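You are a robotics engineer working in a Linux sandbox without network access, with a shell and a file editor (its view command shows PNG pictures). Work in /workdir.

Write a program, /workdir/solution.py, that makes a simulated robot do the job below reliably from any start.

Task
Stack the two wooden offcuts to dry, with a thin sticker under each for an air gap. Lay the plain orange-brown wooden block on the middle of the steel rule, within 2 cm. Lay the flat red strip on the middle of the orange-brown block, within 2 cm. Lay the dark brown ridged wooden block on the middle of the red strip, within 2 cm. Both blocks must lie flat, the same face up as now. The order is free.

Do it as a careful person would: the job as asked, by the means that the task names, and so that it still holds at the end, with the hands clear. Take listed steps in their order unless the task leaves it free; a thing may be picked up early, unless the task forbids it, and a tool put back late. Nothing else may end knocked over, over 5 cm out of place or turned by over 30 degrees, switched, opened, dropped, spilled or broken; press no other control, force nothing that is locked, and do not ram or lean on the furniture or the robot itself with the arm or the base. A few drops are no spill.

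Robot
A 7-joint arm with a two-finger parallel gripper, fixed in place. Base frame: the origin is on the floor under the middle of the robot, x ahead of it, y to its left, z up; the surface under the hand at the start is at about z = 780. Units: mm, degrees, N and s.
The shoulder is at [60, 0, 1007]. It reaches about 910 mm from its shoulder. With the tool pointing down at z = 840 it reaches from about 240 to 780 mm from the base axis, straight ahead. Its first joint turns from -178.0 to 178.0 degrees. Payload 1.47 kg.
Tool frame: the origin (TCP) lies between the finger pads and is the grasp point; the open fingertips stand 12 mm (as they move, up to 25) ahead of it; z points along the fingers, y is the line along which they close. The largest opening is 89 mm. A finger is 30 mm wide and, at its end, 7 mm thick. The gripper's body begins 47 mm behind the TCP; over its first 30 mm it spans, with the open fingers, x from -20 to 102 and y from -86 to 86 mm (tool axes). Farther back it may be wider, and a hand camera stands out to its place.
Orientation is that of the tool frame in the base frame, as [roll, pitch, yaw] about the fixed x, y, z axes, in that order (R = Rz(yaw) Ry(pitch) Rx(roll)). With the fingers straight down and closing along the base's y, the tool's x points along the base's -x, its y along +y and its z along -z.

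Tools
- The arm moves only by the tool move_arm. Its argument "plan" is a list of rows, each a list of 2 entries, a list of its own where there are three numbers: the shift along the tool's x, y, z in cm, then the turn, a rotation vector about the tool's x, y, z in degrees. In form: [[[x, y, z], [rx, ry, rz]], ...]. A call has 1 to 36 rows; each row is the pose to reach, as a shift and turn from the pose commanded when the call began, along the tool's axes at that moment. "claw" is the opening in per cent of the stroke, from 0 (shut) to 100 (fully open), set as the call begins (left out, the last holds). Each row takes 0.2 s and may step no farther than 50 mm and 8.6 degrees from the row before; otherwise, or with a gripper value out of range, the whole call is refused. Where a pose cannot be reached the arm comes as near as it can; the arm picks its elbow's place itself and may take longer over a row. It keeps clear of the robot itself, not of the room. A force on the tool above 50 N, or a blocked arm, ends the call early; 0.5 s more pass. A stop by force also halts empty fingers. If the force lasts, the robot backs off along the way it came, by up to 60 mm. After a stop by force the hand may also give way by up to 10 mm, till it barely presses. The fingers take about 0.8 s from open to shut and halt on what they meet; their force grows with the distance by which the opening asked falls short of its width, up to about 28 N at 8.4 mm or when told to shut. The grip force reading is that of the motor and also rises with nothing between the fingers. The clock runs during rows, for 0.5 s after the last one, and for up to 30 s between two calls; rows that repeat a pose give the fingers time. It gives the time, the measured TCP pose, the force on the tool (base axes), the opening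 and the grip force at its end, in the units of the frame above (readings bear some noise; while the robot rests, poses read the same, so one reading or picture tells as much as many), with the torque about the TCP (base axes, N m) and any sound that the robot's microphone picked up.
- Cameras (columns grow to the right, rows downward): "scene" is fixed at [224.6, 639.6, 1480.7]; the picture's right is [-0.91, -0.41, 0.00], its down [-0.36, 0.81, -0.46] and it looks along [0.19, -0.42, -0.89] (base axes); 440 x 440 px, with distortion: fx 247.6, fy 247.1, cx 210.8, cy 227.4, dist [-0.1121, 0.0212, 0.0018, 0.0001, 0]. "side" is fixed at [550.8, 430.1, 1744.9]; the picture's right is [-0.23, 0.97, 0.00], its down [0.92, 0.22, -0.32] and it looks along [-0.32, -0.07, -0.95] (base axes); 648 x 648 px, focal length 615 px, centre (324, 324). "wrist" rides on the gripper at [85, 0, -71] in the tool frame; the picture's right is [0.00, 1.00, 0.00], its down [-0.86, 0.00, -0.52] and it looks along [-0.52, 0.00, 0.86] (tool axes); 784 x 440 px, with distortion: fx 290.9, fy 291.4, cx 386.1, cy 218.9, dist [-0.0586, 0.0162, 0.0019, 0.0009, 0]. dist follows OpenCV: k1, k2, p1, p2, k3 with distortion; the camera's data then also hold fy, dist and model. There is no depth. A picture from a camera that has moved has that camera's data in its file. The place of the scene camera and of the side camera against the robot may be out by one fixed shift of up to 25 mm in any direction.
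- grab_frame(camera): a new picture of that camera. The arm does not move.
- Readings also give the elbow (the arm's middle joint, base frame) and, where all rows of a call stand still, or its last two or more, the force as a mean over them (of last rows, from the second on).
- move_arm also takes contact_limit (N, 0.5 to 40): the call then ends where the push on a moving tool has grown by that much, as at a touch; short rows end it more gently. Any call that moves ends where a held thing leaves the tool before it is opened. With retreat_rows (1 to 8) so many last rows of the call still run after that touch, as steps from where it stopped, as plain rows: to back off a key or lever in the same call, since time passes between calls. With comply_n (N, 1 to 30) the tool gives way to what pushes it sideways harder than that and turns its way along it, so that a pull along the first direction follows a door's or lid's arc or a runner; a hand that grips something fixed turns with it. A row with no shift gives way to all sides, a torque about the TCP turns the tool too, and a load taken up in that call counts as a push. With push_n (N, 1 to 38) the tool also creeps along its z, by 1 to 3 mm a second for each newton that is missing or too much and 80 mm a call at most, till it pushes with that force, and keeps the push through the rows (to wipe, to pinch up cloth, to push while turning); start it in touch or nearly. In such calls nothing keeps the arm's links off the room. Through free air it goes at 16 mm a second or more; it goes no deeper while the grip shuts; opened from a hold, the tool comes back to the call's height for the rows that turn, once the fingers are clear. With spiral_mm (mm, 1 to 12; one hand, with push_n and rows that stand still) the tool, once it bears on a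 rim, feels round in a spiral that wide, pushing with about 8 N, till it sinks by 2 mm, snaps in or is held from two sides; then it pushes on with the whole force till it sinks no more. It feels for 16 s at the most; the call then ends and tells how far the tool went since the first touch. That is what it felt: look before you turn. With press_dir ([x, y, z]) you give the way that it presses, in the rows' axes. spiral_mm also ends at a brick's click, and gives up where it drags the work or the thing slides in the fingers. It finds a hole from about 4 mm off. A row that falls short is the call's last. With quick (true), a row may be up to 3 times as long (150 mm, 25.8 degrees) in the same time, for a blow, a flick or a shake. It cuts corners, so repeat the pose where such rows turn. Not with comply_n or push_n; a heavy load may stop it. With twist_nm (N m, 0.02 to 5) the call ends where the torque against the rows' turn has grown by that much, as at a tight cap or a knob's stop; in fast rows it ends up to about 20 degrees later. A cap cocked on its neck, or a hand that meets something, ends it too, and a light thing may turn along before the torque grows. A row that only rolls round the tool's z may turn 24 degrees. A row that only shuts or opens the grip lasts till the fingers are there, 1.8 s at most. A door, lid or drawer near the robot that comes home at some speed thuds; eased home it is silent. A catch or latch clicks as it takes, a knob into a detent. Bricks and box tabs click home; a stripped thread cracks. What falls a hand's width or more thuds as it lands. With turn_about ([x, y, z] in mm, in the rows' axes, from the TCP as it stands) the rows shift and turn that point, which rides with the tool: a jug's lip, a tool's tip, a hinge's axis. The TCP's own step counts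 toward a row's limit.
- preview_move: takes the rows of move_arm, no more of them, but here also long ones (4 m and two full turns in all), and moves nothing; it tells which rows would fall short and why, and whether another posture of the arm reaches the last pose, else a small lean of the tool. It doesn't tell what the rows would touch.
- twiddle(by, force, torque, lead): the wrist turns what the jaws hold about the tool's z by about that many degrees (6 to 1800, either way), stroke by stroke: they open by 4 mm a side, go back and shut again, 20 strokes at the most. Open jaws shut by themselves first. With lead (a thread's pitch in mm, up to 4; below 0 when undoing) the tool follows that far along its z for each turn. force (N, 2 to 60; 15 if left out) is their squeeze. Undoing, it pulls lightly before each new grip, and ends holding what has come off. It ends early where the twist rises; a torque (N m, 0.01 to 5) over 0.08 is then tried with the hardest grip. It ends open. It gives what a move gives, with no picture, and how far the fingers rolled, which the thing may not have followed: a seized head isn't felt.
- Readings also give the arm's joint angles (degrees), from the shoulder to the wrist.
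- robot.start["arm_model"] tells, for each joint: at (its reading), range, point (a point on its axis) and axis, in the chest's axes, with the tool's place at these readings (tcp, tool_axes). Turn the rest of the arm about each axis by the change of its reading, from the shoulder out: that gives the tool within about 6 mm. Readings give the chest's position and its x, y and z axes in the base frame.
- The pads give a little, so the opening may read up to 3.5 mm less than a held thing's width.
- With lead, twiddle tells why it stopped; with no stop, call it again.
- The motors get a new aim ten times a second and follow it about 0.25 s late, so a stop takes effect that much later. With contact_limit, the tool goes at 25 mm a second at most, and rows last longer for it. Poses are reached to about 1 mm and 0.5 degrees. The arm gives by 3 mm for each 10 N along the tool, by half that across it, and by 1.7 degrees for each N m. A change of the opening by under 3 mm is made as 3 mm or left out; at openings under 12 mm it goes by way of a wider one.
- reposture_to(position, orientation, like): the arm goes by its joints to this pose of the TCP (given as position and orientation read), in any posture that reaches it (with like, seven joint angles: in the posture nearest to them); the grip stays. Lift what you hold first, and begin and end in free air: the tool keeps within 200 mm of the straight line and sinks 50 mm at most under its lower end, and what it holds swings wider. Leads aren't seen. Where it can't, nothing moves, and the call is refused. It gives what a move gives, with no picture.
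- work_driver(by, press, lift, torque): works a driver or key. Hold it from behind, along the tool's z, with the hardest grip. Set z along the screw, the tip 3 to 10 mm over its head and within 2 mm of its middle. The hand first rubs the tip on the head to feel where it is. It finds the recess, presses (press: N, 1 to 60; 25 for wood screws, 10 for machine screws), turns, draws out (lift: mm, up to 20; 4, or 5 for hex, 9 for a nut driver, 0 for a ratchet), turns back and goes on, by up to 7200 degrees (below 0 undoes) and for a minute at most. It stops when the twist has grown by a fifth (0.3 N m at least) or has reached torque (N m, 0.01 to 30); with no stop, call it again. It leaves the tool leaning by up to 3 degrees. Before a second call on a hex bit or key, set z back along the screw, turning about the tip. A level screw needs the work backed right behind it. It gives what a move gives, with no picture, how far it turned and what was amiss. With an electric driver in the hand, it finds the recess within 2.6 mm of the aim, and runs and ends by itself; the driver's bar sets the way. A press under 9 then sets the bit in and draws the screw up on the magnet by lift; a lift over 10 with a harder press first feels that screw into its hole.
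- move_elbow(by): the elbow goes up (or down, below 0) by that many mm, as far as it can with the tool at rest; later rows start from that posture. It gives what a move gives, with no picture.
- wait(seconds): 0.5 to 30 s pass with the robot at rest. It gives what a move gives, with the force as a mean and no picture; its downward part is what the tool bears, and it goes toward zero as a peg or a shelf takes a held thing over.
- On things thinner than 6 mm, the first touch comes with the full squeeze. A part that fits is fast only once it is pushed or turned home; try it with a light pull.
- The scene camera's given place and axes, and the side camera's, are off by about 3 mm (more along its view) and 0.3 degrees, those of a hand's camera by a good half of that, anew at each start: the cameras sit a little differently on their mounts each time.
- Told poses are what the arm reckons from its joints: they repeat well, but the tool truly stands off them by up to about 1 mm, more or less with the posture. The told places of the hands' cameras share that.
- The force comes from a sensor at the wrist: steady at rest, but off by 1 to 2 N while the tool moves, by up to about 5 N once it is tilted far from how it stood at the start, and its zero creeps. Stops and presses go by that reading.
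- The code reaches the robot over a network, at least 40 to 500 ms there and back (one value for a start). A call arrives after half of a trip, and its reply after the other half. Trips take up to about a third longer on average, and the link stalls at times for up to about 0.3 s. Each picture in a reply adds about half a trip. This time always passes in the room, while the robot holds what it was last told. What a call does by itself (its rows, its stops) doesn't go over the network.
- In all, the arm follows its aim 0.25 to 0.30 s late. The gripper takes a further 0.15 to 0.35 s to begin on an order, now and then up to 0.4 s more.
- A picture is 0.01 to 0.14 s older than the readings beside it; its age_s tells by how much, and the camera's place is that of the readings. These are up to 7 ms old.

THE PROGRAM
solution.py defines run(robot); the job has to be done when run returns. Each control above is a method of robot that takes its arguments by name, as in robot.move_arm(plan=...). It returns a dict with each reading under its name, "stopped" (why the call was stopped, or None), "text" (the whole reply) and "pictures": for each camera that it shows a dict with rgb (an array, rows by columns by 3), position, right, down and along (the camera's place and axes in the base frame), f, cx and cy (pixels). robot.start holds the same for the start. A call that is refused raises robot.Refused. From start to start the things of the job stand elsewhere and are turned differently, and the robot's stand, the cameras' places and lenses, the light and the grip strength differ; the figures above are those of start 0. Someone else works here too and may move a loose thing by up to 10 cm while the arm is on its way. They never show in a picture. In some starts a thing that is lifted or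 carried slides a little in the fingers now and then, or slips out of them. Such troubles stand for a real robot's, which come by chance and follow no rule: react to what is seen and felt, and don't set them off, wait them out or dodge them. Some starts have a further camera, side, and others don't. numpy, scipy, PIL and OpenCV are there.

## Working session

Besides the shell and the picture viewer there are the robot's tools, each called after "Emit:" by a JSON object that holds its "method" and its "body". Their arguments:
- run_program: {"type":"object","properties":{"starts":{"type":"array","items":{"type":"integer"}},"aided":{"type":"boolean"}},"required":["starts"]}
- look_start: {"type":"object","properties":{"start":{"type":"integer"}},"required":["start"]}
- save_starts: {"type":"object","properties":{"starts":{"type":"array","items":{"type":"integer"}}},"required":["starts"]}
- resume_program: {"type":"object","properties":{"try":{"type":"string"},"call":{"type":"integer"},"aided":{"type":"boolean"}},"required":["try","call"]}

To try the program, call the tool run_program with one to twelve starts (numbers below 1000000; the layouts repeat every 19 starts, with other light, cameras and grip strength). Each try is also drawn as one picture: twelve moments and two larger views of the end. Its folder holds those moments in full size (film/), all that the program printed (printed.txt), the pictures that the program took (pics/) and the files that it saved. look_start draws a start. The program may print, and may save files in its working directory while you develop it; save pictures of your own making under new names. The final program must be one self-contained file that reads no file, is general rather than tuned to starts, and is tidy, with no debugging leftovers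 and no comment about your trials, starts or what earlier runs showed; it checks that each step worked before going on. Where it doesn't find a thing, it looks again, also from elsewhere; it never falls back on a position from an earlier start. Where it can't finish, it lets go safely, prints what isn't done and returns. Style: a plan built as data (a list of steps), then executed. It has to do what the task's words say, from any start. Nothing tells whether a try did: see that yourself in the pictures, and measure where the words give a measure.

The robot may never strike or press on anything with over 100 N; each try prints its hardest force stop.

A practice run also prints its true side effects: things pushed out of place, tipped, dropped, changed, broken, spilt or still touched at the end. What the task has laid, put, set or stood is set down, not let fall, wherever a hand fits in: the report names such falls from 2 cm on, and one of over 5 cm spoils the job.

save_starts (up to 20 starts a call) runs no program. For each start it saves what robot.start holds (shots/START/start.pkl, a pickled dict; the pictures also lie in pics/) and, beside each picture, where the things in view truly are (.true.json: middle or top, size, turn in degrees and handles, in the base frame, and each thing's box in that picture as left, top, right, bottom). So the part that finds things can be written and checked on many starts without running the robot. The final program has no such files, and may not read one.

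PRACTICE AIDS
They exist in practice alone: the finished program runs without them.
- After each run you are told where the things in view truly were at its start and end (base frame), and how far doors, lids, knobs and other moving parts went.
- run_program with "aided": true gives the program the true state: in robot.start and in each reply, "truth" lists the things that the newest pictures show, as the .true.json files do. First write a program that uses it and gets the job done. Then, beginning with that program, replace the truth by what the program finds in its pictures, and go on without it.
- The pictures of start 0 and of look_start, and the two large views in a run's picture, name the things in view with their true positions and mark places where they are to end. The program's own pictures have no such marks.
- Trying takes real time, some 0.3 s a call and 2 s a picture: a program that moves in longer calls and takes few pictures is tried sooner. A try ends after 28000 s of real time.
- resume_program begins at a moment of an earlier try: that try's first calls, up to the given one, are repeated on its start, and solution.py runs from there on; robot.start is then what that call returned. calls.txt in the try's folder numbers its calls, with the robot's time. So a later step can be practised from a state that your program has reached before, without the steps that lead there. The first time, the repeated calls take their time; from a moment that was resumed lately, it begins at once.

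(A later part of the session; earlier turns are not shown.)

```bash
cd /workdir && ls -la . src tmp && cat src/a_head.py
```

```text
.:
total 40
drwxr-xr-x  8 agent agent 4096 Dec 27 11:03 .
drwxr-xr-x 22 root  root  4096 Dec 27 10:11 ..
drwxr-xr-x  2 agent agent 4096 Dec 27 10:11 pics
drwxr-xr-x 22 agent agent 4096 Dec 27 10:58 runs
drwxr-xr-x 21 agent agent 4096 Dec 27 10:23 shots
-rw-r--r--  1 agent agent 6693 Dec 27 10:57 solution.py
drwxr-xr-x  2 agent agent 4096 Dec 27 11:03 src
drwxr-xr-x  3 agent agent 4096 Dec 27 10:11 start0
drwxr-xr-x  2 agent agent 4096 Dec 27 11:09 tmp

src:
total 32
drwxr-xr-x 2 agent agent  4096 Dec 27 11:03 .
drwxr-xr-x 8 agent agent  4096 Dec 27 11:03 ..
-rw-r--r-- 1 agent agent  7125 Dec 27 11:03 a_head.py
-rw-r--r-- 1 agent agent 13888 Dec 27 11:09 b_vision.py

tmp:
total 18292
drwxr-xr-x 2 agent agent    4096 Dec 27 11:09 .
drwxr-xr-x 8 agent agent    4096 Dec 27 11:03 ..
-rw-r--r-- 1 agent agent 2064250 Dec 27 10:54 a.png
-rw-r--r-- 1 agent agent    6631 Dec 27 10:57 aided.py
-rw-r--r-- 1 agent agent    1572 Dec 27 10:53 col.py
-rw-r--r-- 1 agent agent     887 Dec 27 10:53 data.py
-rw-r--r-- 1 agent agent    4838 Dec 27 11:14 e1.txt
-rw-r--r-- 1 agent agent   15828 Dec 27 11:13 e2.txt
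-rw-r--r-- 1 agent agent    2827 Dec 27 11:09 ev.py
-rw-r--r-- 1 agent agent    1089 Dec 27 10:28 kin.py
-rw-r--r-- 1 agent agent 3176057 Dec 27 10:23 m_scene0.png
-rw-r--r-- 1 agent agent 2898994 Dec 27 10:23 m_scene1.png
-rw-r--r-- 1 agent agent 3500593 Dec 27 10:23 m_side0.png
-rw-r--r-- 1 agent agent 3151209 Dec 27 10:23 m_side1.png
-rw-r--r-- 1 agent agent 3859828 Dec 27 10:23 m_wrist.png
-rw-r--r-- 1 agent agent     577 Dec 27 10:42 mont.py
-rw-r--r-- 1 agent agent     215 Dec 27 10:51 sh.sh
-rw-r--r-- 1 agent agent     711 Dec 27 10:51 slides.py
"""Stack two wooden offcuts on thin stickers: rule, plain block, red strip, ridged block.

The wrist camera finds each thing by fitting a model of it to the picture. Every pick and
every set-down ends by touch, and every layer is looked at again before the next one follows.
Units are mm and degrees; poses are 4 x 4 matrices in the base frame.
"""
import itertools
from collections import namedtuple

import cv2
import numpy as np
from scipy.spatial.transform import Rotation

BENCH_Z = 780.0
SHOULDER = np.array([60.0, 0.0, 1007.0])
UP = np.array([0.0, 0.0, 1.0])


# ---------------------------------------------------------------- geometry

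def frame(position=(0, 0, 0), roll=0.0, pitch=0.0, yaw=0.0):
    pose = np.eye(4)
    pose[:3, :3] = Rotation.from_euler("xyz", [roll, pitch, yaw], degrees=True).as_matrix()
    pose[:3, 3] = position
    return pose


def shifted(pose, by):
    """The pose moved by a vector given in the base frame."""
    return frame(by) @ pose


def carried(pose, points):
    return np.asarray(points, float) @ pose[:3, :3].T + pose[:3, 3]


def direction(heading):
    return np.array([np.cos(np.radians(heading)), np.sin(np.radians(heading)), 0.0])


def heading_of(pose):
    return np.degrees(np.arctan2(pose[1, 0], pose[0, 0]))


def tilt_of(pose):
    return np.degrees(np.arccos(min(1.0, abs(pose[2, 2]))))


def azimuth(point):
    return np.degrees(np.arctan2(point[1] - SHOULDER[1], point[0] - SHOULDER[0]))


def wrap(angle, period=360.0):
    return (angle + period / 2) % period - period / 2


def apart(a, b):
    """Level distance between the origins of two poses."""
    return float(np.linalg.norm(a[:2, 3] - b[:2, 3]))


def ramp(value, zero, one):
    return np.clip((value - zero) / (one - zero), 0.0, 1.0)


def box(x, y, z):
    """The eight corners of a box with these three ranges."""
    return np.array(list(itertools.product(x, y, z)), float)


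def outline(points):
    """The convex footprint of some points, seen from above."""
    return cv2.convexHull(np.float32(np.asarray(points)[:, :2]))[:, 0].astype(float)


def gap(a, b):
    """The room between two convex footprints; below zero where they overlap."""
    sides = np.vstack([a - np.roll(a, 1, axis=0), b - np.roll(b, 1, axis=0)])
    sides = sides[np.linalg.norm(sides, axis=1) > 1e-3]
    normals = sides[:, ::-1] * [1, -1] / np.linalg.norm(sides, axis=1)[:, None]
    on_a, on_b = a @ normals.T, b @ normals.T
    return float(np.maximum(on_a.min(0) - on_b.max(0), on_b.min(0) - on_a.max(0)).max())


# ---------------------------------------------------------------- the things

class Thing:
    """A cross-section in y and z, drawn out along x. The origin is the middle of the underside."""

    def __init__(self, name, length, section, boxes, colour):
        self.name, self.length, self.colour = name, length, colour
        self.width = 2 * max(y for y, _ in section)
        self.height = max(z for _, z in section)
        self.thin = self.height < 6
        ends = (-length / 2, length / 2)
        self.boxes = [box(ends, y, z) for y, z in boxes]
        self.corners = box(ends, (-self.width / 2, self.width / 2), (0, self.height))
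        self.edge_points, self.edge_tangents, self.edge_faces = self._edge_samples(section)
        self.inner_points = np.array([
            [x, y, z] for (y0, y1), (z0, z1) in boxes
            for x in np.linspace(3 - length / 2, length / 2 - 3, 9)
            for y in np.linspace(y0 + 3, y1 - 3, 2 + int((y1 - y0) / 20))
            for z in ((z1,) if z1 - z0 < 10 else (z0 + 3, z1))])

    def _edge_samples(self, section):
        """Points along all edges, with each edge's direction and the normals of its two faces."""
        half = np.array([self.length / 2, 0, 0])
        ring = np.array([[0, y, z] for y, z in section], float)
        sides = np.roll(ring, -1, axis=0) - ring
        normals = np.cross(sides, [1, 0, 0]) / np.linalg.norm(sides, axis=1)[:, None]
        edges = []
        for i, corner in enumerate(ring):
            edges.append((corner - half, corner + half, normals[i - 1], normals[i]))
            for end in (-half, half):
                edges.append((corner + end, corner + sides[i] + end, normals[i], end / half[0]))
        samples = []
        for a, b, *faces in edges:
            size = np.linalg.norm(b - a)
            count = min(60, int(size / 3.5))
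            samples += [(a + (b - a) * (k + 1) / (count + 1), (b - a) / size, faces)
                        for k in range(count if size > 8 else 0)]
        return [np.array(column) for column in zip(*samples)]

    def visible_edges(self, eye):
        """The edge samples seen from a point in the thing's frame, and which are on a contour."""
        rays = eye - self.edge_points
        facing = np.einsum("nkj,nj->nk", self.edge_faces, rays) > 0
        seen = facing.all(axis=1) & (not self.thin) | (facing[:, 0] != facing[:, 1])
        rays = np.where(np.abs(rays) < 1e-6, 1e-6, rays)
        for corners in self.boxes:
            near = (corners.min(0) + 0.3 - self.edge_points) / rays
            far = (corners.max(0) - 0.3 - self.edge_points) / rays
            enters, leaves = np.minimum(near, far).max(1), np.maximum(near, far).min(1)
            seen &= ~((enters < leaves) & (leaves > 0))
        return seen, ~facing.all(axis=1)

    def footprint(self, pose):
        return outline(carried(pose, self.corners))

    def bottom(self, pose):
        return carried(pose, self.corners)[:, 2].min()

    def top(self, pose):
        return carried(pose, self.corners)[:, 2].max()


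def slab(name, length, width, height, colour):
    y = width / 2
    return Thing(name, length, [(-y, 0), (y, 0), (y, height), (-y, height)],
                 [((-y, y), (0, height))], colour)


# Hue ranges (red is 0, yellow 60) that the middle of a thing lies in, and its least saturation.
Colour = namedtuple("Colour", "low high saturation")

RULE = slab("steel rule", 450, 34, 2, None)
BLOCK = slab("orange-brown block", 100, 60, 35, Colour(23, 36, 0.16))
STRIP = slab("red strip", 100, 30, 3, Colour(-8, 8, 0.25))
RIDGED = Thing("dark ridged block", 90,
               [(-30, 0), (30, 0), (30, 30), (18, 30), (18, 6), (-18, 6), (-18, 30), (-30, 30)],
               [((-30, 30), (0, 6)), ((-30, -18), (0, 30)), ((18, 30), (0, 30))],
               Colour(14, 24, 0.10))
THINGS = (RULE, BLOCK, STRIP, RIDGED)


# ---------------------------------------------------------------- the gripper

def tip_reach(opening):
    """How far the fingertips stand ahead of the TCP; the linkage lengthens as it shuts."""
    return float(np.interp(opening, [0, 18, 31, 40, 49, 62, 76, 89],
                           [24.3, 25.1, 24.7, 23.8, 22.8, 20.6, 16.7, 12.1]))


def finger_parts(opening):
    """Boxes round the tip, the blade and the knuckle of both fingers, in the tool frame."""
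    tip, inner = tip_reach(opening), opening / 2
    return [box((-wide, wide), (side * inner, side * (inner + thick)), (tip - back, tip - front))
            for side in (-1, 1)
            for wide, thick, front, back in ((15, 8, 0, 9), (15, 14, 9, 40), (19, 42, 40, 80))]
```

```bash
cd /workdir && cat src/b_vision.py
```

```text
# ---------------------------------------------------------------- seeing

# How far a fit may move a pose: shifts along and turns about the thing's x, y and z.
ON_A_PLANE = (60, 60, 0, 0, 0, 30)
IN_THE_FINGERS = (15, 2, 10, 0, 2, 0)
ANYHOW = (60, 60, 30, 15, 25, 30)

# support: the share of the model's edges found in the picture; shown: the share in view.
Sighting = namedtuple("Sighting", "pose support shown")


class View:
    """One picture of the wrist camera, with the colour maps that the searches need."""

    def __init__(self, picture, hand, opening):
        self.eye = np.array(picture["position"], float)
        self.axes = np.array([picture[key] for key in ("right", "down", "along")], float)
        self.focal = np.array([picture["f"], picture.get("fy", picture["f"])], float)
        self.centre = np.array([picture["cx"], picture["cy"]], float)
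        self.dist = np.array(picture.get("dist", np.zeros(5)), float)
        self.fingers = [carried(hand, part) for part in finger_parts(opening)]

        rgb = cv2.GaussianBlur(np.float32(picture["rgb"]), (0, 0), 0.8)
        self.size = rgb.shape[:2]
        peak = rgb.max(axis=2)
        greys = rgb[(peak - rgb.min(axis=2) < 0.25 * peak) & (peak > 25) & (peak < 230)]
        if len(greys) > 1000:
            rgb /= np.median(greys / greys.mean(axis=1, keepdims=True), axis=0)
        red, green, blue = cv2.split(rgb)
        light = rgb.mean(axis=2)
        chroma = cv2.merge([red - (green + blue) / 2, 0.866 * (green - blue)])
        self.features = np.dstack([np.log(light + 12), 1.5 * chroma / (light[..., None] + 25)])
        smooth = cv2.GaussianBlur(chroma, (0, 0), 1.5)
        self.hue = np.degrees(np.arctan2(smooth[..., 1], smooth[..., 0]))
        self.saturation = np.linalg.norm(chroma, axis=2) / (peak + 10)

    def project(self, points):
        local = (points - self.eye) @ self.axes.T
        x, y = (np.clip(local[..., i] / np.maximum(local[..., 2], 1.0), -2, 2) for i in (0, 1))
        k1, k2, p1, p2, k3 = self.dist
        r2 = x * x + y * y
        scale = 1 + r2 * (k1 + r2 * (k2 + r2 * k3))
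        return np.stack([x * scale + 2 * p1 * x * y + p2 * (r2 + 2 * x * x),
                         y * scale + p1 * (r2 + 2 * y * y) + 2 * p2 * x * y],
                        axis=-1) * self.focal + self.centre

    def on_plane(self, pixels, z):
        """Where the rays of these pixels meet a level plane; rays near the horizon are left out."""
        flat = cv2.undistortPoints(((pixels - self.centre) / self.focal)[:, None], np.eye(3),
                                   self.dist)[:, 0]
        rays = np.column_stack([flat, np.ones(len(flat))]) @ self.axes
        rays = rays[rays[:, 2] < -0.3]
        return self.eye + rays * ((z - self.eye[2]) / rays[:, 2:])

    def sample(self, image, pixels):
        """Interpolated values of a map at pixels of any array shape; zero outside the picture."""
        grid = np.float32(pixels).reshape(len(pixels), -1, 2)
        values = cv2.remap(image, grid, None, cv2.INTER_LINEAR)
        return values.reshape(pixels.shape[:-1] + image.shape[2:])

    def covered(self, solids):
        """The mask of the picture that some convex solids cover."""
        mask = np.zeros(self.size, np.uint8)
        for corners in solids:
            between = (corners[:, None] + corners[None]).reshape(-1, 3) / 2
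            between = between[(between - self.eye) @ self.axes[2] > 10]
            if len(between):
                hull = cv2.convexHull(np.int32(np.round(self.project(between) * 8)))
                cv2.fillConvexPoly(mask, hull, 1, shift=3)
        return mask

    def clear_of(self, solids):
        """The mask of the picture that neither the fingers nor these solids hide."""
        hidden = cv2.dilate(self.covered(self.fingers + solids), np.ones((5, 5), np.uint8))
        clear = np.float32(1 - hidden)
        clear[:3] = clear[-3:] = clear[:, :3] = clear[:, -3:] = 0
        return clear

    def likeness(self, thing, slack):
        """How well each pixel suits a thing's colour, with so much slack on its hue."""
        if thing.colour is None:
            return np.float32(ramp(self.saturation, 0.25, 0.15))
        low, high, saturation = thing.colour
        return np.float32(ramp(self.hue, low - slack, low) * ramp(self.hue, high + slack, high)
                          * ramp(self.saturation, 0.5 * saturation, saturation))


class Finder:
    """Finds one thing in one view, past the solids that may hide it."""

    def __init__(self, view, thing, hiders=()):
        self.view, self.thing = view, thing
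        self.clear = view.clear_of(list(hiders))
        self.like = view.likeness(thing, slack=10)

    def _match_edges(self, pose, reach):
        """For each edge sample in view, the best picture edge within reach across it."""
        view, thing = self.view, self.thing
        seen, contour = thing.visible_edges(carried(np.linalg.inv(pose), view.eye))
        points, contour = thing.edge_points[seen], contour[seen]
        pixels = view.project(carried(pose, points))
        along = view.project(carried(pose, points + thing.edge_tangents[seen])) - pixels
        along /= np.linalg.norm(along, axis=1, keepdims=True) + 1e-9
        across = along[:, ::-1] * [1, -1]
        outward = view.project(carried(pose, points + thing.edge_faces[seen].sum(axis=1))) - pixels
        across[(across * outward).sum(axis=1) < 0] *= -1
        if len(thing.boxes) > 1:
            body = np.float32(view.covered([carried(pose, part) for part in thing.boxes]))
            contour &= view.sample(body, pixels + 4 * across) < 0.5
        usable = view.sample(self.clear, pixels) > 0.9

        offsets = np.arange(-reach - 3, reach + 3.1, 0.5)
        lines = pixels[:, None] + offsets[:, None] * across[:, None]
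        profile = sum(view.sample(view.features, lines + k * along[:, None]) for k in (-2, 0, 2)) / 3
        like = view.sample(self.like, lines)
        change = (profile[:, :-4] - profile[:, 4:])[:, 4:-4]
        step = np.linalg.norm(change, axis=2)
        inside, outside = like[:, :-12], like[:, 12:]
        if thing.colour is None:
            suits = inside * np.where(change[..., 0] > 0, 1.0, 0.5)
        else:
            suits = np.where(contour[:, None], inside * (1 - 0.4 * outside), np.minimum(inside, outside))
        peaks = step >= cv2.dilate(step, np.ones((1, 5), np.uint8))
        peaks[:, [0, -1]] = False
        offsets = offsets[6:-6]
        worth = peaks * ramp(step, 0.03, 0.10) * suits * (view.sample(self.clear, lines)[:, 6:-6] > 0.9)
        best = np.argmax(worth * (1 + 0.3 * ramp(step, 0, 0.5)) * (1 - 0.3 * (offsets / reach) ** 2), axis=1)
        worth = worth[np.arange(len(best)), best]
        targets = pixels + offsets[best, None] * across
        return points[usable], across[usable], targets[usable], worth[usable], usable.mean()

    def fit(self, guess, freedom, reaches=(12, 8, 5, 3, 3)):
        """Pull the model's edges onto the picture's, moving it only in the free directions."""
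        free = np.flatnonzero(freedom)
        spread = np.array(freedom, float)[free]

        def pose_at(values):
            move = np.zeros(6)
            move[free] = values
            return guess @ frame(move[:3], *move[3:])

        values = np.zeros(len(free))
        for reach in reaches:
            points, across, targets, worth, shown = self._match_edges(pose_at(values), reach)
            if worth.sum() < 8:
                return Sighting(guess, 0.0, shown)

            def misses(trial):
                return ((targets - self.view.project(carried(pose_at(trial), points))) * across).sum(1)

            miss = misses(values)
            slope = np.column_stack([(miss - misses(values + 0.1 * unit)) / 0.1
                                     for unit in np.eye(len(free))])
            move = np.zeros(len(free))
            for scale in (reach, reach / 2, reach / 3, reach / 3):
                weight = worth / (1 + ((miss - slope @ move) / scale) ** 2) ** 2 / 4
                move = np.linalg.solve(slope.T * weight @ slope + np.diag(spread ** -2),
                                       slope.T * weight @ miss - values / spread ** 2)
            values = values + move
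        return self._rate(pose_at(values))

    def _rate(self, pose):
        """How much of the model the picture bears out; nothing where the colour is another."""
        view, thing = self.view, self.thing
        scale = view.focal[0] / np.linalg.norm(pose[:3, 3] - view.eye)
        points, _, _, worth, shown = self._match_edges(pose, np.ceil(2 * (1.2 + 0.8 * scale)) / 2)
        pixels = view.project(carried(pose, thing.inner_points))
        pixels = np.int32(pixels[view.sample(self.clear, pixels) > 0.9])
        if len(points) < 10 or len(pixels) < 3:
            return Sighting(pose, 0.0, shown)
        at_end = np.abs(points[:, 0]) > thing.length / 2 - 0.1
        ends, sides = ([ramp(worth[part], 0, 0.5).mean() for part in (group & (value < 0), group & (value >= 0))
                        if part.sum() >= 4]
                       for group, value in ((at_end, points[:, 0]), (~at_end, points[:, 1])))
        if not ends or not sides:
            return Sighting(pose, 0.0, shown)
        support = 0.7 * np.mean(ends + sides) + 0.3 * min(ends + sides)
        support *= ramp(self.like[pixels[:, 1], pixels[:, 0]].mean(), 0.4, 0.8)
        if thing.colour:
            hue = np.median(view.hue[pixels[:, 1], pixels[:, 0]])
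            support *= ramp(hue, thing.colour.low - 4, thing.colour.low)
            support *= ramp(hue, thing.colour.high + 4, thing.colour.high)
        return Sighting(pose, float(support), float(shown))

    def search(self, z, centre, radius):
        """Sightings of the thing lying level at a height, within a circle; the best first."""
        propose = self._coloured_patches if self.thing.colour else self._long_bands
        sightings = [self.fit(guess, ON_A_PLANE) for guess in propose(z, centre[:2], radius)]
        return sorted(sightings, key=lambda s: -s.support * min(s.shown + 0.5, 1.2))

    def _coloured_patches(self, z, centre, radius):
        """Poses that cover as much of the thing's colour as they can, a few for each patch."""
        view, thing = self.view, self.thing
        like = view.likeness(thing, slack=4)
        gain = cv2.GaussianBlur((2 * like - 1) * self.clear, (0, 0), 1.5)
        mask = cv2.morphologyEx(np.uint8(like * self.clear > 0.5), cv2.MORPH_OPEN, np.ones((3, 3)))
        count, labels = cv2.connectedComponents(cv2.dilate(mask, np.ones((7, 7))))
        yaws = np.arange(0, 180, 7.5)
        turned = np.array([carried(frame(yaw=yaw), thing.inner_points) for yaw in yaws])
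        for label in range(1, count):
            pixels = np.argwhere((labels == label) & (mask > 0))[::2, ::-1]
            if len(pixels) < 60:
                continue
            spots = np.unique(np.round(view.on_plane(pixels, z + thing.height / 2)[:, :2] / 5), axis=0) * 5
            if len(spots) < 25:
                continue
            spots = spots[np.linalg.norm(spots - centre, axis=1) < radius]
            spots = spots[::1 + len(spots) // 700]
            if not len(spots):
                continue
            places = np.column_stack([spots, np.full(len(spots), z)])
            scores = view.sample(gain, view.project(places[:, None, None] + turned)).mean(axis=2)
            for _ in range(4):
                i, k = np.unravel_index(np.argmax(scores), scores.shape)
                if scores[i, k] < 0.1:
                    break
                yield frame(places[i], yaw=yaws[k])
                near = np.linalg.norm(spots - spots[i], axis=1) < 11
                scores[np.ix_(near, np.abs(wrap(yaws - yaws[k], 180)) < 20)] = -1

    def _long_bands(self, z, centre, radius, cell=2.0):
        """Poses where a view from above shows an even, brighter band of the thing's size."""
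        view, thing = self.view, self.thing
        n = int((radius + thing.length / 2 + 20) / cell)
        ticks = np.arange(-n, n + 1) * cell
        xs, ys = np.meshgrid(ticks + centre[0], ticks + centre[1])
        pixels = view.project(np.dstack([xs, ys, np.full_like(xs, z + thing.height)]))
        plan = view.sample(np.dstack([view.features[..., 0], self.clear, self.like]), pixels)
        length, side = int(thing.length / cell) | 1, round(thing.width / 2 / cell)

        def at(image, down=0, right=0):
            return np.roll(image, (-down, -right), axis=(0, 1))

        found = []
        for yaw in np.arange(0, 180, 1.5):
            turn = cv2.getRotationMatrix2D((n, n), yaw, 1.0)
            light, clear, like = cv2.split(cv2.warpAffine(plan, turn, plan.shape[1::-1]))
            rows, columns = cv2.blur(light, (7, 2)), cv2.blur(light, (2, 11))
            left, right = (at(rows, s * (side - 2)) - at(rows, s * (side + 2)) for s in (-1, 1))
            uneven = np.abs(at(rows, -2) - at(rows, -4)) + np.abs(at(rows, 2) - at(rows, 4))
            band = ramp(np.minimum(left, right), 0, 0.15) * ramp(uneven, 0.6, 0.3) * like
            clear = np.float32(clear > 0.9)
            band = (band - 0.35) * at(clear, side + 2) * at(clear, -side - 2)
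            score = cv2.blur(band, (length, 1), borderType=cv2.BORDER_CONSTANT)
            for s in (-1, 1):
                inner, outer = s * (length // 2 - 2), s * (length // 2 + 2)
                end = ramp(at(columns, 0, inner) - at(columns, 0, outer), 0, 0.15) - 0.5
                score += 0.12 * end * at(clear, 0, inner) * at(clear, 0, outer)
            row, column = np.unravel_index(np.argmax(score), score.shape)
            place = carried(frame((*centre, z), yaw=yaw), [ticks[column], ticks[row], 0])
            found.append((score[row, column], frame(place, yaw=yaw)))
        return [pose for score, pose in sorted(found, key=lambda f: -f[0])[:5] if score > 0.05]
```

```bash
cd /workdir && cat tmp/aided.py; cat tmp/ev.py; cat tmp/data.py; cat tmp/mont.py
```

```text
import numpy as np, pickle, time
from scipy.spatial.transform import Rotation as Rot
BENCH=780.
SH=np.array([60.,0,1007])
LOG=open('log.txt','w')
def log(*a): print(*a,file=LOG,flush=True)
def wrap(a): return (a+180)%360-180
def unit(h): return np.array([np.cos(np.radians(h)),np.sin(np.radians(h)),0.])
def az(p): return np.degrees(np.arctan2(p[1]-SH[1],p[0]-SH[0]))
def tool(heading,lean=0):
    return Rot.from_euler('xyz',[180,-lean,heading],degrees=True)
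def tip(w): return np.interp(w,[0,18,31,40,49,62,76,89],[24.3,25.1,24.7,23.8,22.8,20.6,16.7,12.1])
def outward(h,p): return az(p)+(h-az(p)+90)%180-90
def span(p,h,lean):
    z=tool(h,lean).apply([0,0,1.]); q=p-247*z-SH; u=q-(q@z)*z
    return np.linalg.norm(q-76*u/np.linalg.norm(u))
DIM={'wooden block':(100,60,35),'tag stand':(90,60,30),'insulation strip':(100,30,3),'steel rule':(450,34,2)}
class Lost(Exception): pass
class Arm:
    def __init__(s,robot):
        s.r=robot; s.last=robot.start; s.n=0; s.truth={}; s.note(robot.start)
    def note(s,r):
        for t in r.get('truth',[]):
            if t['name'] in DIM:
                o=s.truth.get(t['name'])
                if o is None or np.abs(np.array(o['centre'])-t['centre']).max()>1 or o['yaw']!=t['yaw']: log('    truth',t['name'],t['centre'],t['yaw'],t['tilt'])
                s.truth[t['name']]=t
    @property
    def p(s): return np.array(s.last['position'],float)
    @property
    def R(s): return Rot.from_euler('xyz',s.last['orientation'],degrees=True)
    def go(s,p,h,lean=0,step=40,**k):
        p0,R0=s.p,s.R; e=R0.as_euler('xyz',degrees=True); h0=az(p0)+wrap(e[2]-az(p0)); l0=-e[1]; h=az(p)+wrap(h-az(p))
        n=int(max(1,np.ceil(np.linalg.norm(p-p0)/step),np.ceil(np.hypot(h-h0,lean-l0)/7.5)))
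        way=[(p0+(p-p0)*i/n,tool(h0+(h-h0)*i/n,l0+(lean-l0)*i/n)) for i in range(1,n+1)]
        if 'contact_limit' not in k: way.append(way[-1])
        while way:
            part,way=way[:20],way[20:]
            Ri=s.R.inv()
            s.last=s.r.move_arm(plan=[[(Ri.apply(q-s.p)/10).tolist(),(Ri*R).as_rotvec(degrees=True).tolist()] for q,R in part],**k); s.show('go %s %.0f %.0f'%(np.round(p),h,lean))
            if s.last['stopped']: break
    def rep(s,p,heading,lean=0):
        a=az(p)
        s.last=s.r.reposture_to(position=list(map(float,p)),orientation=tool(heading,lean).as_euler('xyz',degrees=True).tolist(),like=list(map(float,[a,0,0,100,0,80,wrap(a-heading)]))); s.show('rep %s'%np.round(p,1))
    def grip(s,w):
        s.last=s.r.move_arm(plan=[[[0,0,0],[0,0,0]]],claw=w/0.89); s.show('grip %s'%w)
    def show(s,w):
        l=s.last
        log(w,'|',l['t'],l['position'],l['orientation'],'F',l['wrist_force'],'w',l['width'],l['finger_force'],np.round(l['joint angles']).astype(int).tolist(),[x[:110] for x in l['text'].split('\n') if x.split(':')[0] not in ('t','position','orientation','wrist_force','wrist_torque','width','finger_force','joint angles','elbow','chest position','chest axes','mean force') and 'joints allow' not in x]); s.note(l)
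    def snap(s,tag):
        g=s.r.grab_frame(camera='wrist'); log('snap',s.n,tag); s.note(g)
        pickle.dump(dict(tag=tag,pic=g['pictures']['wrist'],truth=dict(s.truth),seen=[t['name'] for t in g['truth']],position=s.last['position'],orientation=s.last['orientation'],width=s.last['width']),open('g%03d.pkl'%s.n,'wb')); s.n+=1
    def pose(s,n):
        t=s.truth[n]; return np.array([t['centre'][0],t['centre'][1],t['foot_top_z'][0]]),t['yaw']+(90 if n=='wooden block' else 0)

def lay(a,n,on):
    L,W,H=DIM[n]
    for attempt in range(4):
        c,h=a.pose(n); h=outward(h,c)
        lean=next((l for l in range(0,30,2) if span(c+[0,0,28],h,l)<634),30)
        hl=next((l for l in range(lean,40,2) if span(c+[0,0,H+80],h,l)<630),40)
        a.go(np.array([*a.p[:2],max(a.p[2],900)]),a.R.as_euler('xyz',degrees=True)[2],-a.R.as_euler('xyz',degrees=True)[1])
        a.go(c+[0,0,H+80]-unit(h)*80*np.tan(np.radians(hl)),h,hl,claw=100); a.snap('hover '+n)
        c2,h2=a.pose(n)
        if np.linalg.norm(c2-c)>4: print('moved',n,c,c2,a.last['t']); continue
        gap=0 if H<6 else 5
        zt=tool(h,lean).apply([0,0,1.])
        g=c+[0,0,gap+tip(W)*np.cos(np.radians(lean))+15*np.sin(np.radians(lean))]-unit(h)*(10 if H>6 else 24)*np.sin(np.radians(lean))
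        a.go(g+[0,0,H+8],h,lean,claw=(W+16)/.89)
        a.go(g-[0,0,5 if H<6 else 0],h,lean,step=1.5 if H<6 else 5,contact_limit=3)
        g=a.p
        a.grip(0)
        if abs(a.last['width']-W)>5: print('missed',n,a.last['width']); a.grip(W+16); continue
        off=g-c
        a.go(g+[0,0,55],h,lean,step=20); a.snap('held '+n)
        if a.last['width']<W-6: print('lost at lift',n,a.last['t']); a.grip(89); continue
        s,hs=a.pose(on); hp=outward(hs+90,s); top=s[2]+DIM[on][2]
        zc=max(BENCH+55,top+20)
        def at(p,hh): return p+Rot.from_euler('z',hh-h,degrees=True).apply(off)
        a.go(at(np.array([s[0],s[1],zc])-unit(hp)*(55+lean),hp),hp,lean,step=25); a.snap('support '+n)
        if a.last['width']<W-6: print('lost in carry',n,a.last['t']); a.grip(89); a.go(a.p+[0,0,120],hp,lean); a.snap('lost '+n); continue
        s2,hs=a.pose(on)
        if np.linalg.norm(s2-s)>4: print('support moved',on,s,s2)
        s=s2
        if n=='wooden block':
            o,_=a.pose('tag stand')
            if np.linalg.norm(o-s)<150: hp=outward(hs,s)
        a.go(at(np.array([s[0],s[1],zc]),hp),hp,lean,step=20); a.snap('above '+n)
        if a.last['width']<W-6: print('lost above',n,a.last['t']); a.grip(89); a.go(a.p+[0,0,120],hp,lean); a.snap('lost '+n); continue
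        c,_=a.pose(n); d=s-c; d[2]=0
        if np.linalg.norm(d)>3: print('slid',n,d)
        q=a.p+d; q[2]+=top-c[2]
        a.go(q+[0,0,10],hp,lean,step=15)
        a.go(q-[0,0,6],hp,lean,step=1.5,contact_limit=3)
        a.grip(W+12)
        a.go(a.p+[0,0,45],hp,lean,step=20)
        hv=outward(hs+90,s) if n=='wooden block' else hp
        a.go(np.array([s[0],s[1],top+H+ (150 if n=='wooden block' else 90)]),hv,0,claw=100); a.snap('laid '+n)
        c,_=a.pose(n)
        if np.linalg.norm((c-s)[:2])<8: return
        print('off',n,c,s)

def run(robot):
    a=Arm(robot)
    a0=az(a.p); ar=az(a.pose('steel rule')[0])
    for x in (a0,a0+(40 if ar>a0 else -40)):
        a.rep(np.array([60,0,1100])+unit(x)*470,x,25); a.snap('survey')
    s,hs=a.pose('steel rule'); hv=outward(hs+90,s)
    a.go(s+[0,0,190],hv,0); a.snap('rule')
    for n,on in (('wooden block','steel rule'),('insulation strip','wooden block'),('tag stand','insulation strip')): lay(a,n,on)
    s,hs=a.pose('steel rule'); hv=outward(hs+90,s)
    a.go(s+[0,0,200],hv+35,0); a.snap('end')
import sys,time; sys.path.insert(0,'tmp')
from data import *
exec(open('src/a_head.py').read()+open('src/b_vision.py').read())
NM={'wooden block':BLOCK,'tag stand':RIDGED,'insulation strip':STRIP,'steel rule':RULE}
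def mk(g):
    hand=frame(g['position'],*g['orientation']); return View(g['pic'],hand,g['width']),{NM[n]:tpose(t) for n,t in g['truth'].items()}
def hiders(th,W): return [carried(p,b) for o,p in W.items() if o is not th and o.top(p)>th.bottom(W[th])+3.6 for b in o.boxes]
def err(s,T):
    d=(np.linalg.inv(T)@s.pose)[:3,3]; return d,wrap(heading_of(s.pose)-heading_of(T),180)
def draw(g,items,v):
    im=g['pic']['rgb'][:,:,::-1].copy()
    for th,p,c in items:
        seen,_=th.visible_edges(carried(np.linalg.inv(p),v.eye))
        for u in v.project(carried(p,th.edge_points[seen])): cv2.circle(im,(int(round(u[0])),int(round(u[1]))),1,c,-1)
    return im
if __name__=='__main__':
  import collections; S=collections.defaultdict(list); t0=time.time()
  for g in frames(sys.argv[2] if len(sys.argv)>2 else 'runs/00[45]_*/g*.pkl'):
    k,*n=g['tag'].split(' '); n=' '.join(n)
    if k not in sys.argv[1].split(','): continue
    v,W=mk(g)
    jobs={'survey':list(THINGS),'rule':[RULE],'end':list(THINGS)}.get(k) or {'hover':[NM[n]],'lost':[NM[n]],'held':[NM[n]],'laid':[NM[n],THINGS[THINGS.index(NM[n])-1]],'support':[THINGS[THINGS.index(NM[n])-1]],'above':[NM[n],THINGS[THINGS.index(NM[n])-1]]}[k]
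    for th in jobs:
        T=W[th]; t=time.time()
        inhand=k in('held','above') and th is NM[n]
        if k in('held','above','support') and g['width']<NM[n].width-4: continue
        f=Finder(v,th,[] if k=='survey' or inhand else hiders(th,W)); tr=f._rate(T)
        if inhand: r=[f.fit(T@frame((3,0,7)),IN_THE_FINGERS,(24,16,12,8,5,3))]
        elif k=='survey': r=f.search(780,v.on_plane(np.array([[386.,150]]),780)[0],400 if th is RULE else 700)
        else: r=f.search(T[2,3],T[:3,3]+[20,-20,0],130)
        s=r[0] if r else Sighting(np.eye(4),0,0); d,a=err(s,T); ok=np.linalg.norm(d)<(12 if k=='survey' else 6) and abs(a)<3
        wrong=max([x.support for x in r if np.linalg.norm(err(x,T)[0])>13 and x.shown>.3],default=0)
        S[k,th.name].append([ok,*np.abs(d),abs(a),s.support,s.shown,wrong,time.time()-t])
        if (not ok and (tr.shown>.4 or s.support>.5)) or (ok and s.support<.65) or wrong>.6: print(g['file'][9:],g['tag'],th.name,d.round(1),round(a,1),'sup %.2f shown %.2f | truth %.2f %.2f wrong %.2f'%(s.support,s.shown,tr.support,tr.shown,wrong))
  np.set_printoptions(precision=2,suppress=True,linewidth=200)
  for k,x in sorted(S.items()):
    x=np.array(x); o=x[x[:,0]>0]
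    if len(o): print(k,len(o),'/',len(x),'err max',o[:,1:5].max(0),'sup min/med %.2f %.2f shown min %.2f wrong max %.2f t %.2f'%(o[:,5].min(),np.median(o[:,5]),o[:,6].min(),x[:,7].max(),x[:,8].mean()))
import glob,pickle,numpy as np,cv2
from scipy.spatial.transform import Rotation as Rot
DIM={'wooden block':(100,60,35),'tag stand':(90,60,30),'insulation strip':(100,30,3),'steel rule':(450,34,2)}
def tpose(t):
    T=np.eye(4); T[:3,:3]=Rot.from_euler('z',t['yaw']+(90 if t['name']=='wooden block' else 0),degrees=True).as_matrix()
    T[:3,3]=t['centre']; z=t['foot_top_z']; T[2,3]=(z[0]+z[1])/2-DIM[t['name']][2]/2
    return T
def proj(p,X):
    R=np.array([p['right'],p['down'],p['along']]); c=(X-p['position'])@R.T
    x,y=c[...,0]/c[...,2],c[...,1]/c[...,2]; k1,k2,p1,p2,k3=p.get('dist',[0]*5); r=x*x+y*y; d=1+k1*r+k2*r*r
    return np.stack([p['f']*(x*d+2*p1*x*y+p2*(r+2*x*x))+p['cx'],p.get('fy',p['f'])*(y*d+p1*(r+2*y*y)+2*p2*x*y)+p['cy']],-1)
def frames(pat='runs/00[45]_*/g*.pkl'):
    for f in sorted(glob.glob(pat)):
        g=pickle.load(open(f,'rb')); g['file']=f; yield g
import sys,glob,pickle,cv2,numpy as np
def mont(ims,cols,w,out):
    ims=[cv2.resize(i,(w,int(i.shape[0]*w/i.shape[1])),interpolation=cv2.INTER_AREA) for i in ims]
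    while len(ims)%cols: ims.append(ims[0]*0)
    cv2.imwrite(out,np.vstack([np.hstack(ims[i:i+cols]) for i in range(0,len(ims),cols)]))
if __name__=='__main__':
    ims=[]
    for f in sorted(glob.glob(sys.argv[1]+'/g*.pkl')):
        g=pickle.load(open(f,'rb')); im=g['pic']['rgb'][:,:,::-1].copy(); cv2.putText(im,f[-7:-4]+' '+g['tag'],(5,25),0,0.9,(0,255,0),2); ims.append(im)
    mont(ims,4,420,'tmp/a.png')
```

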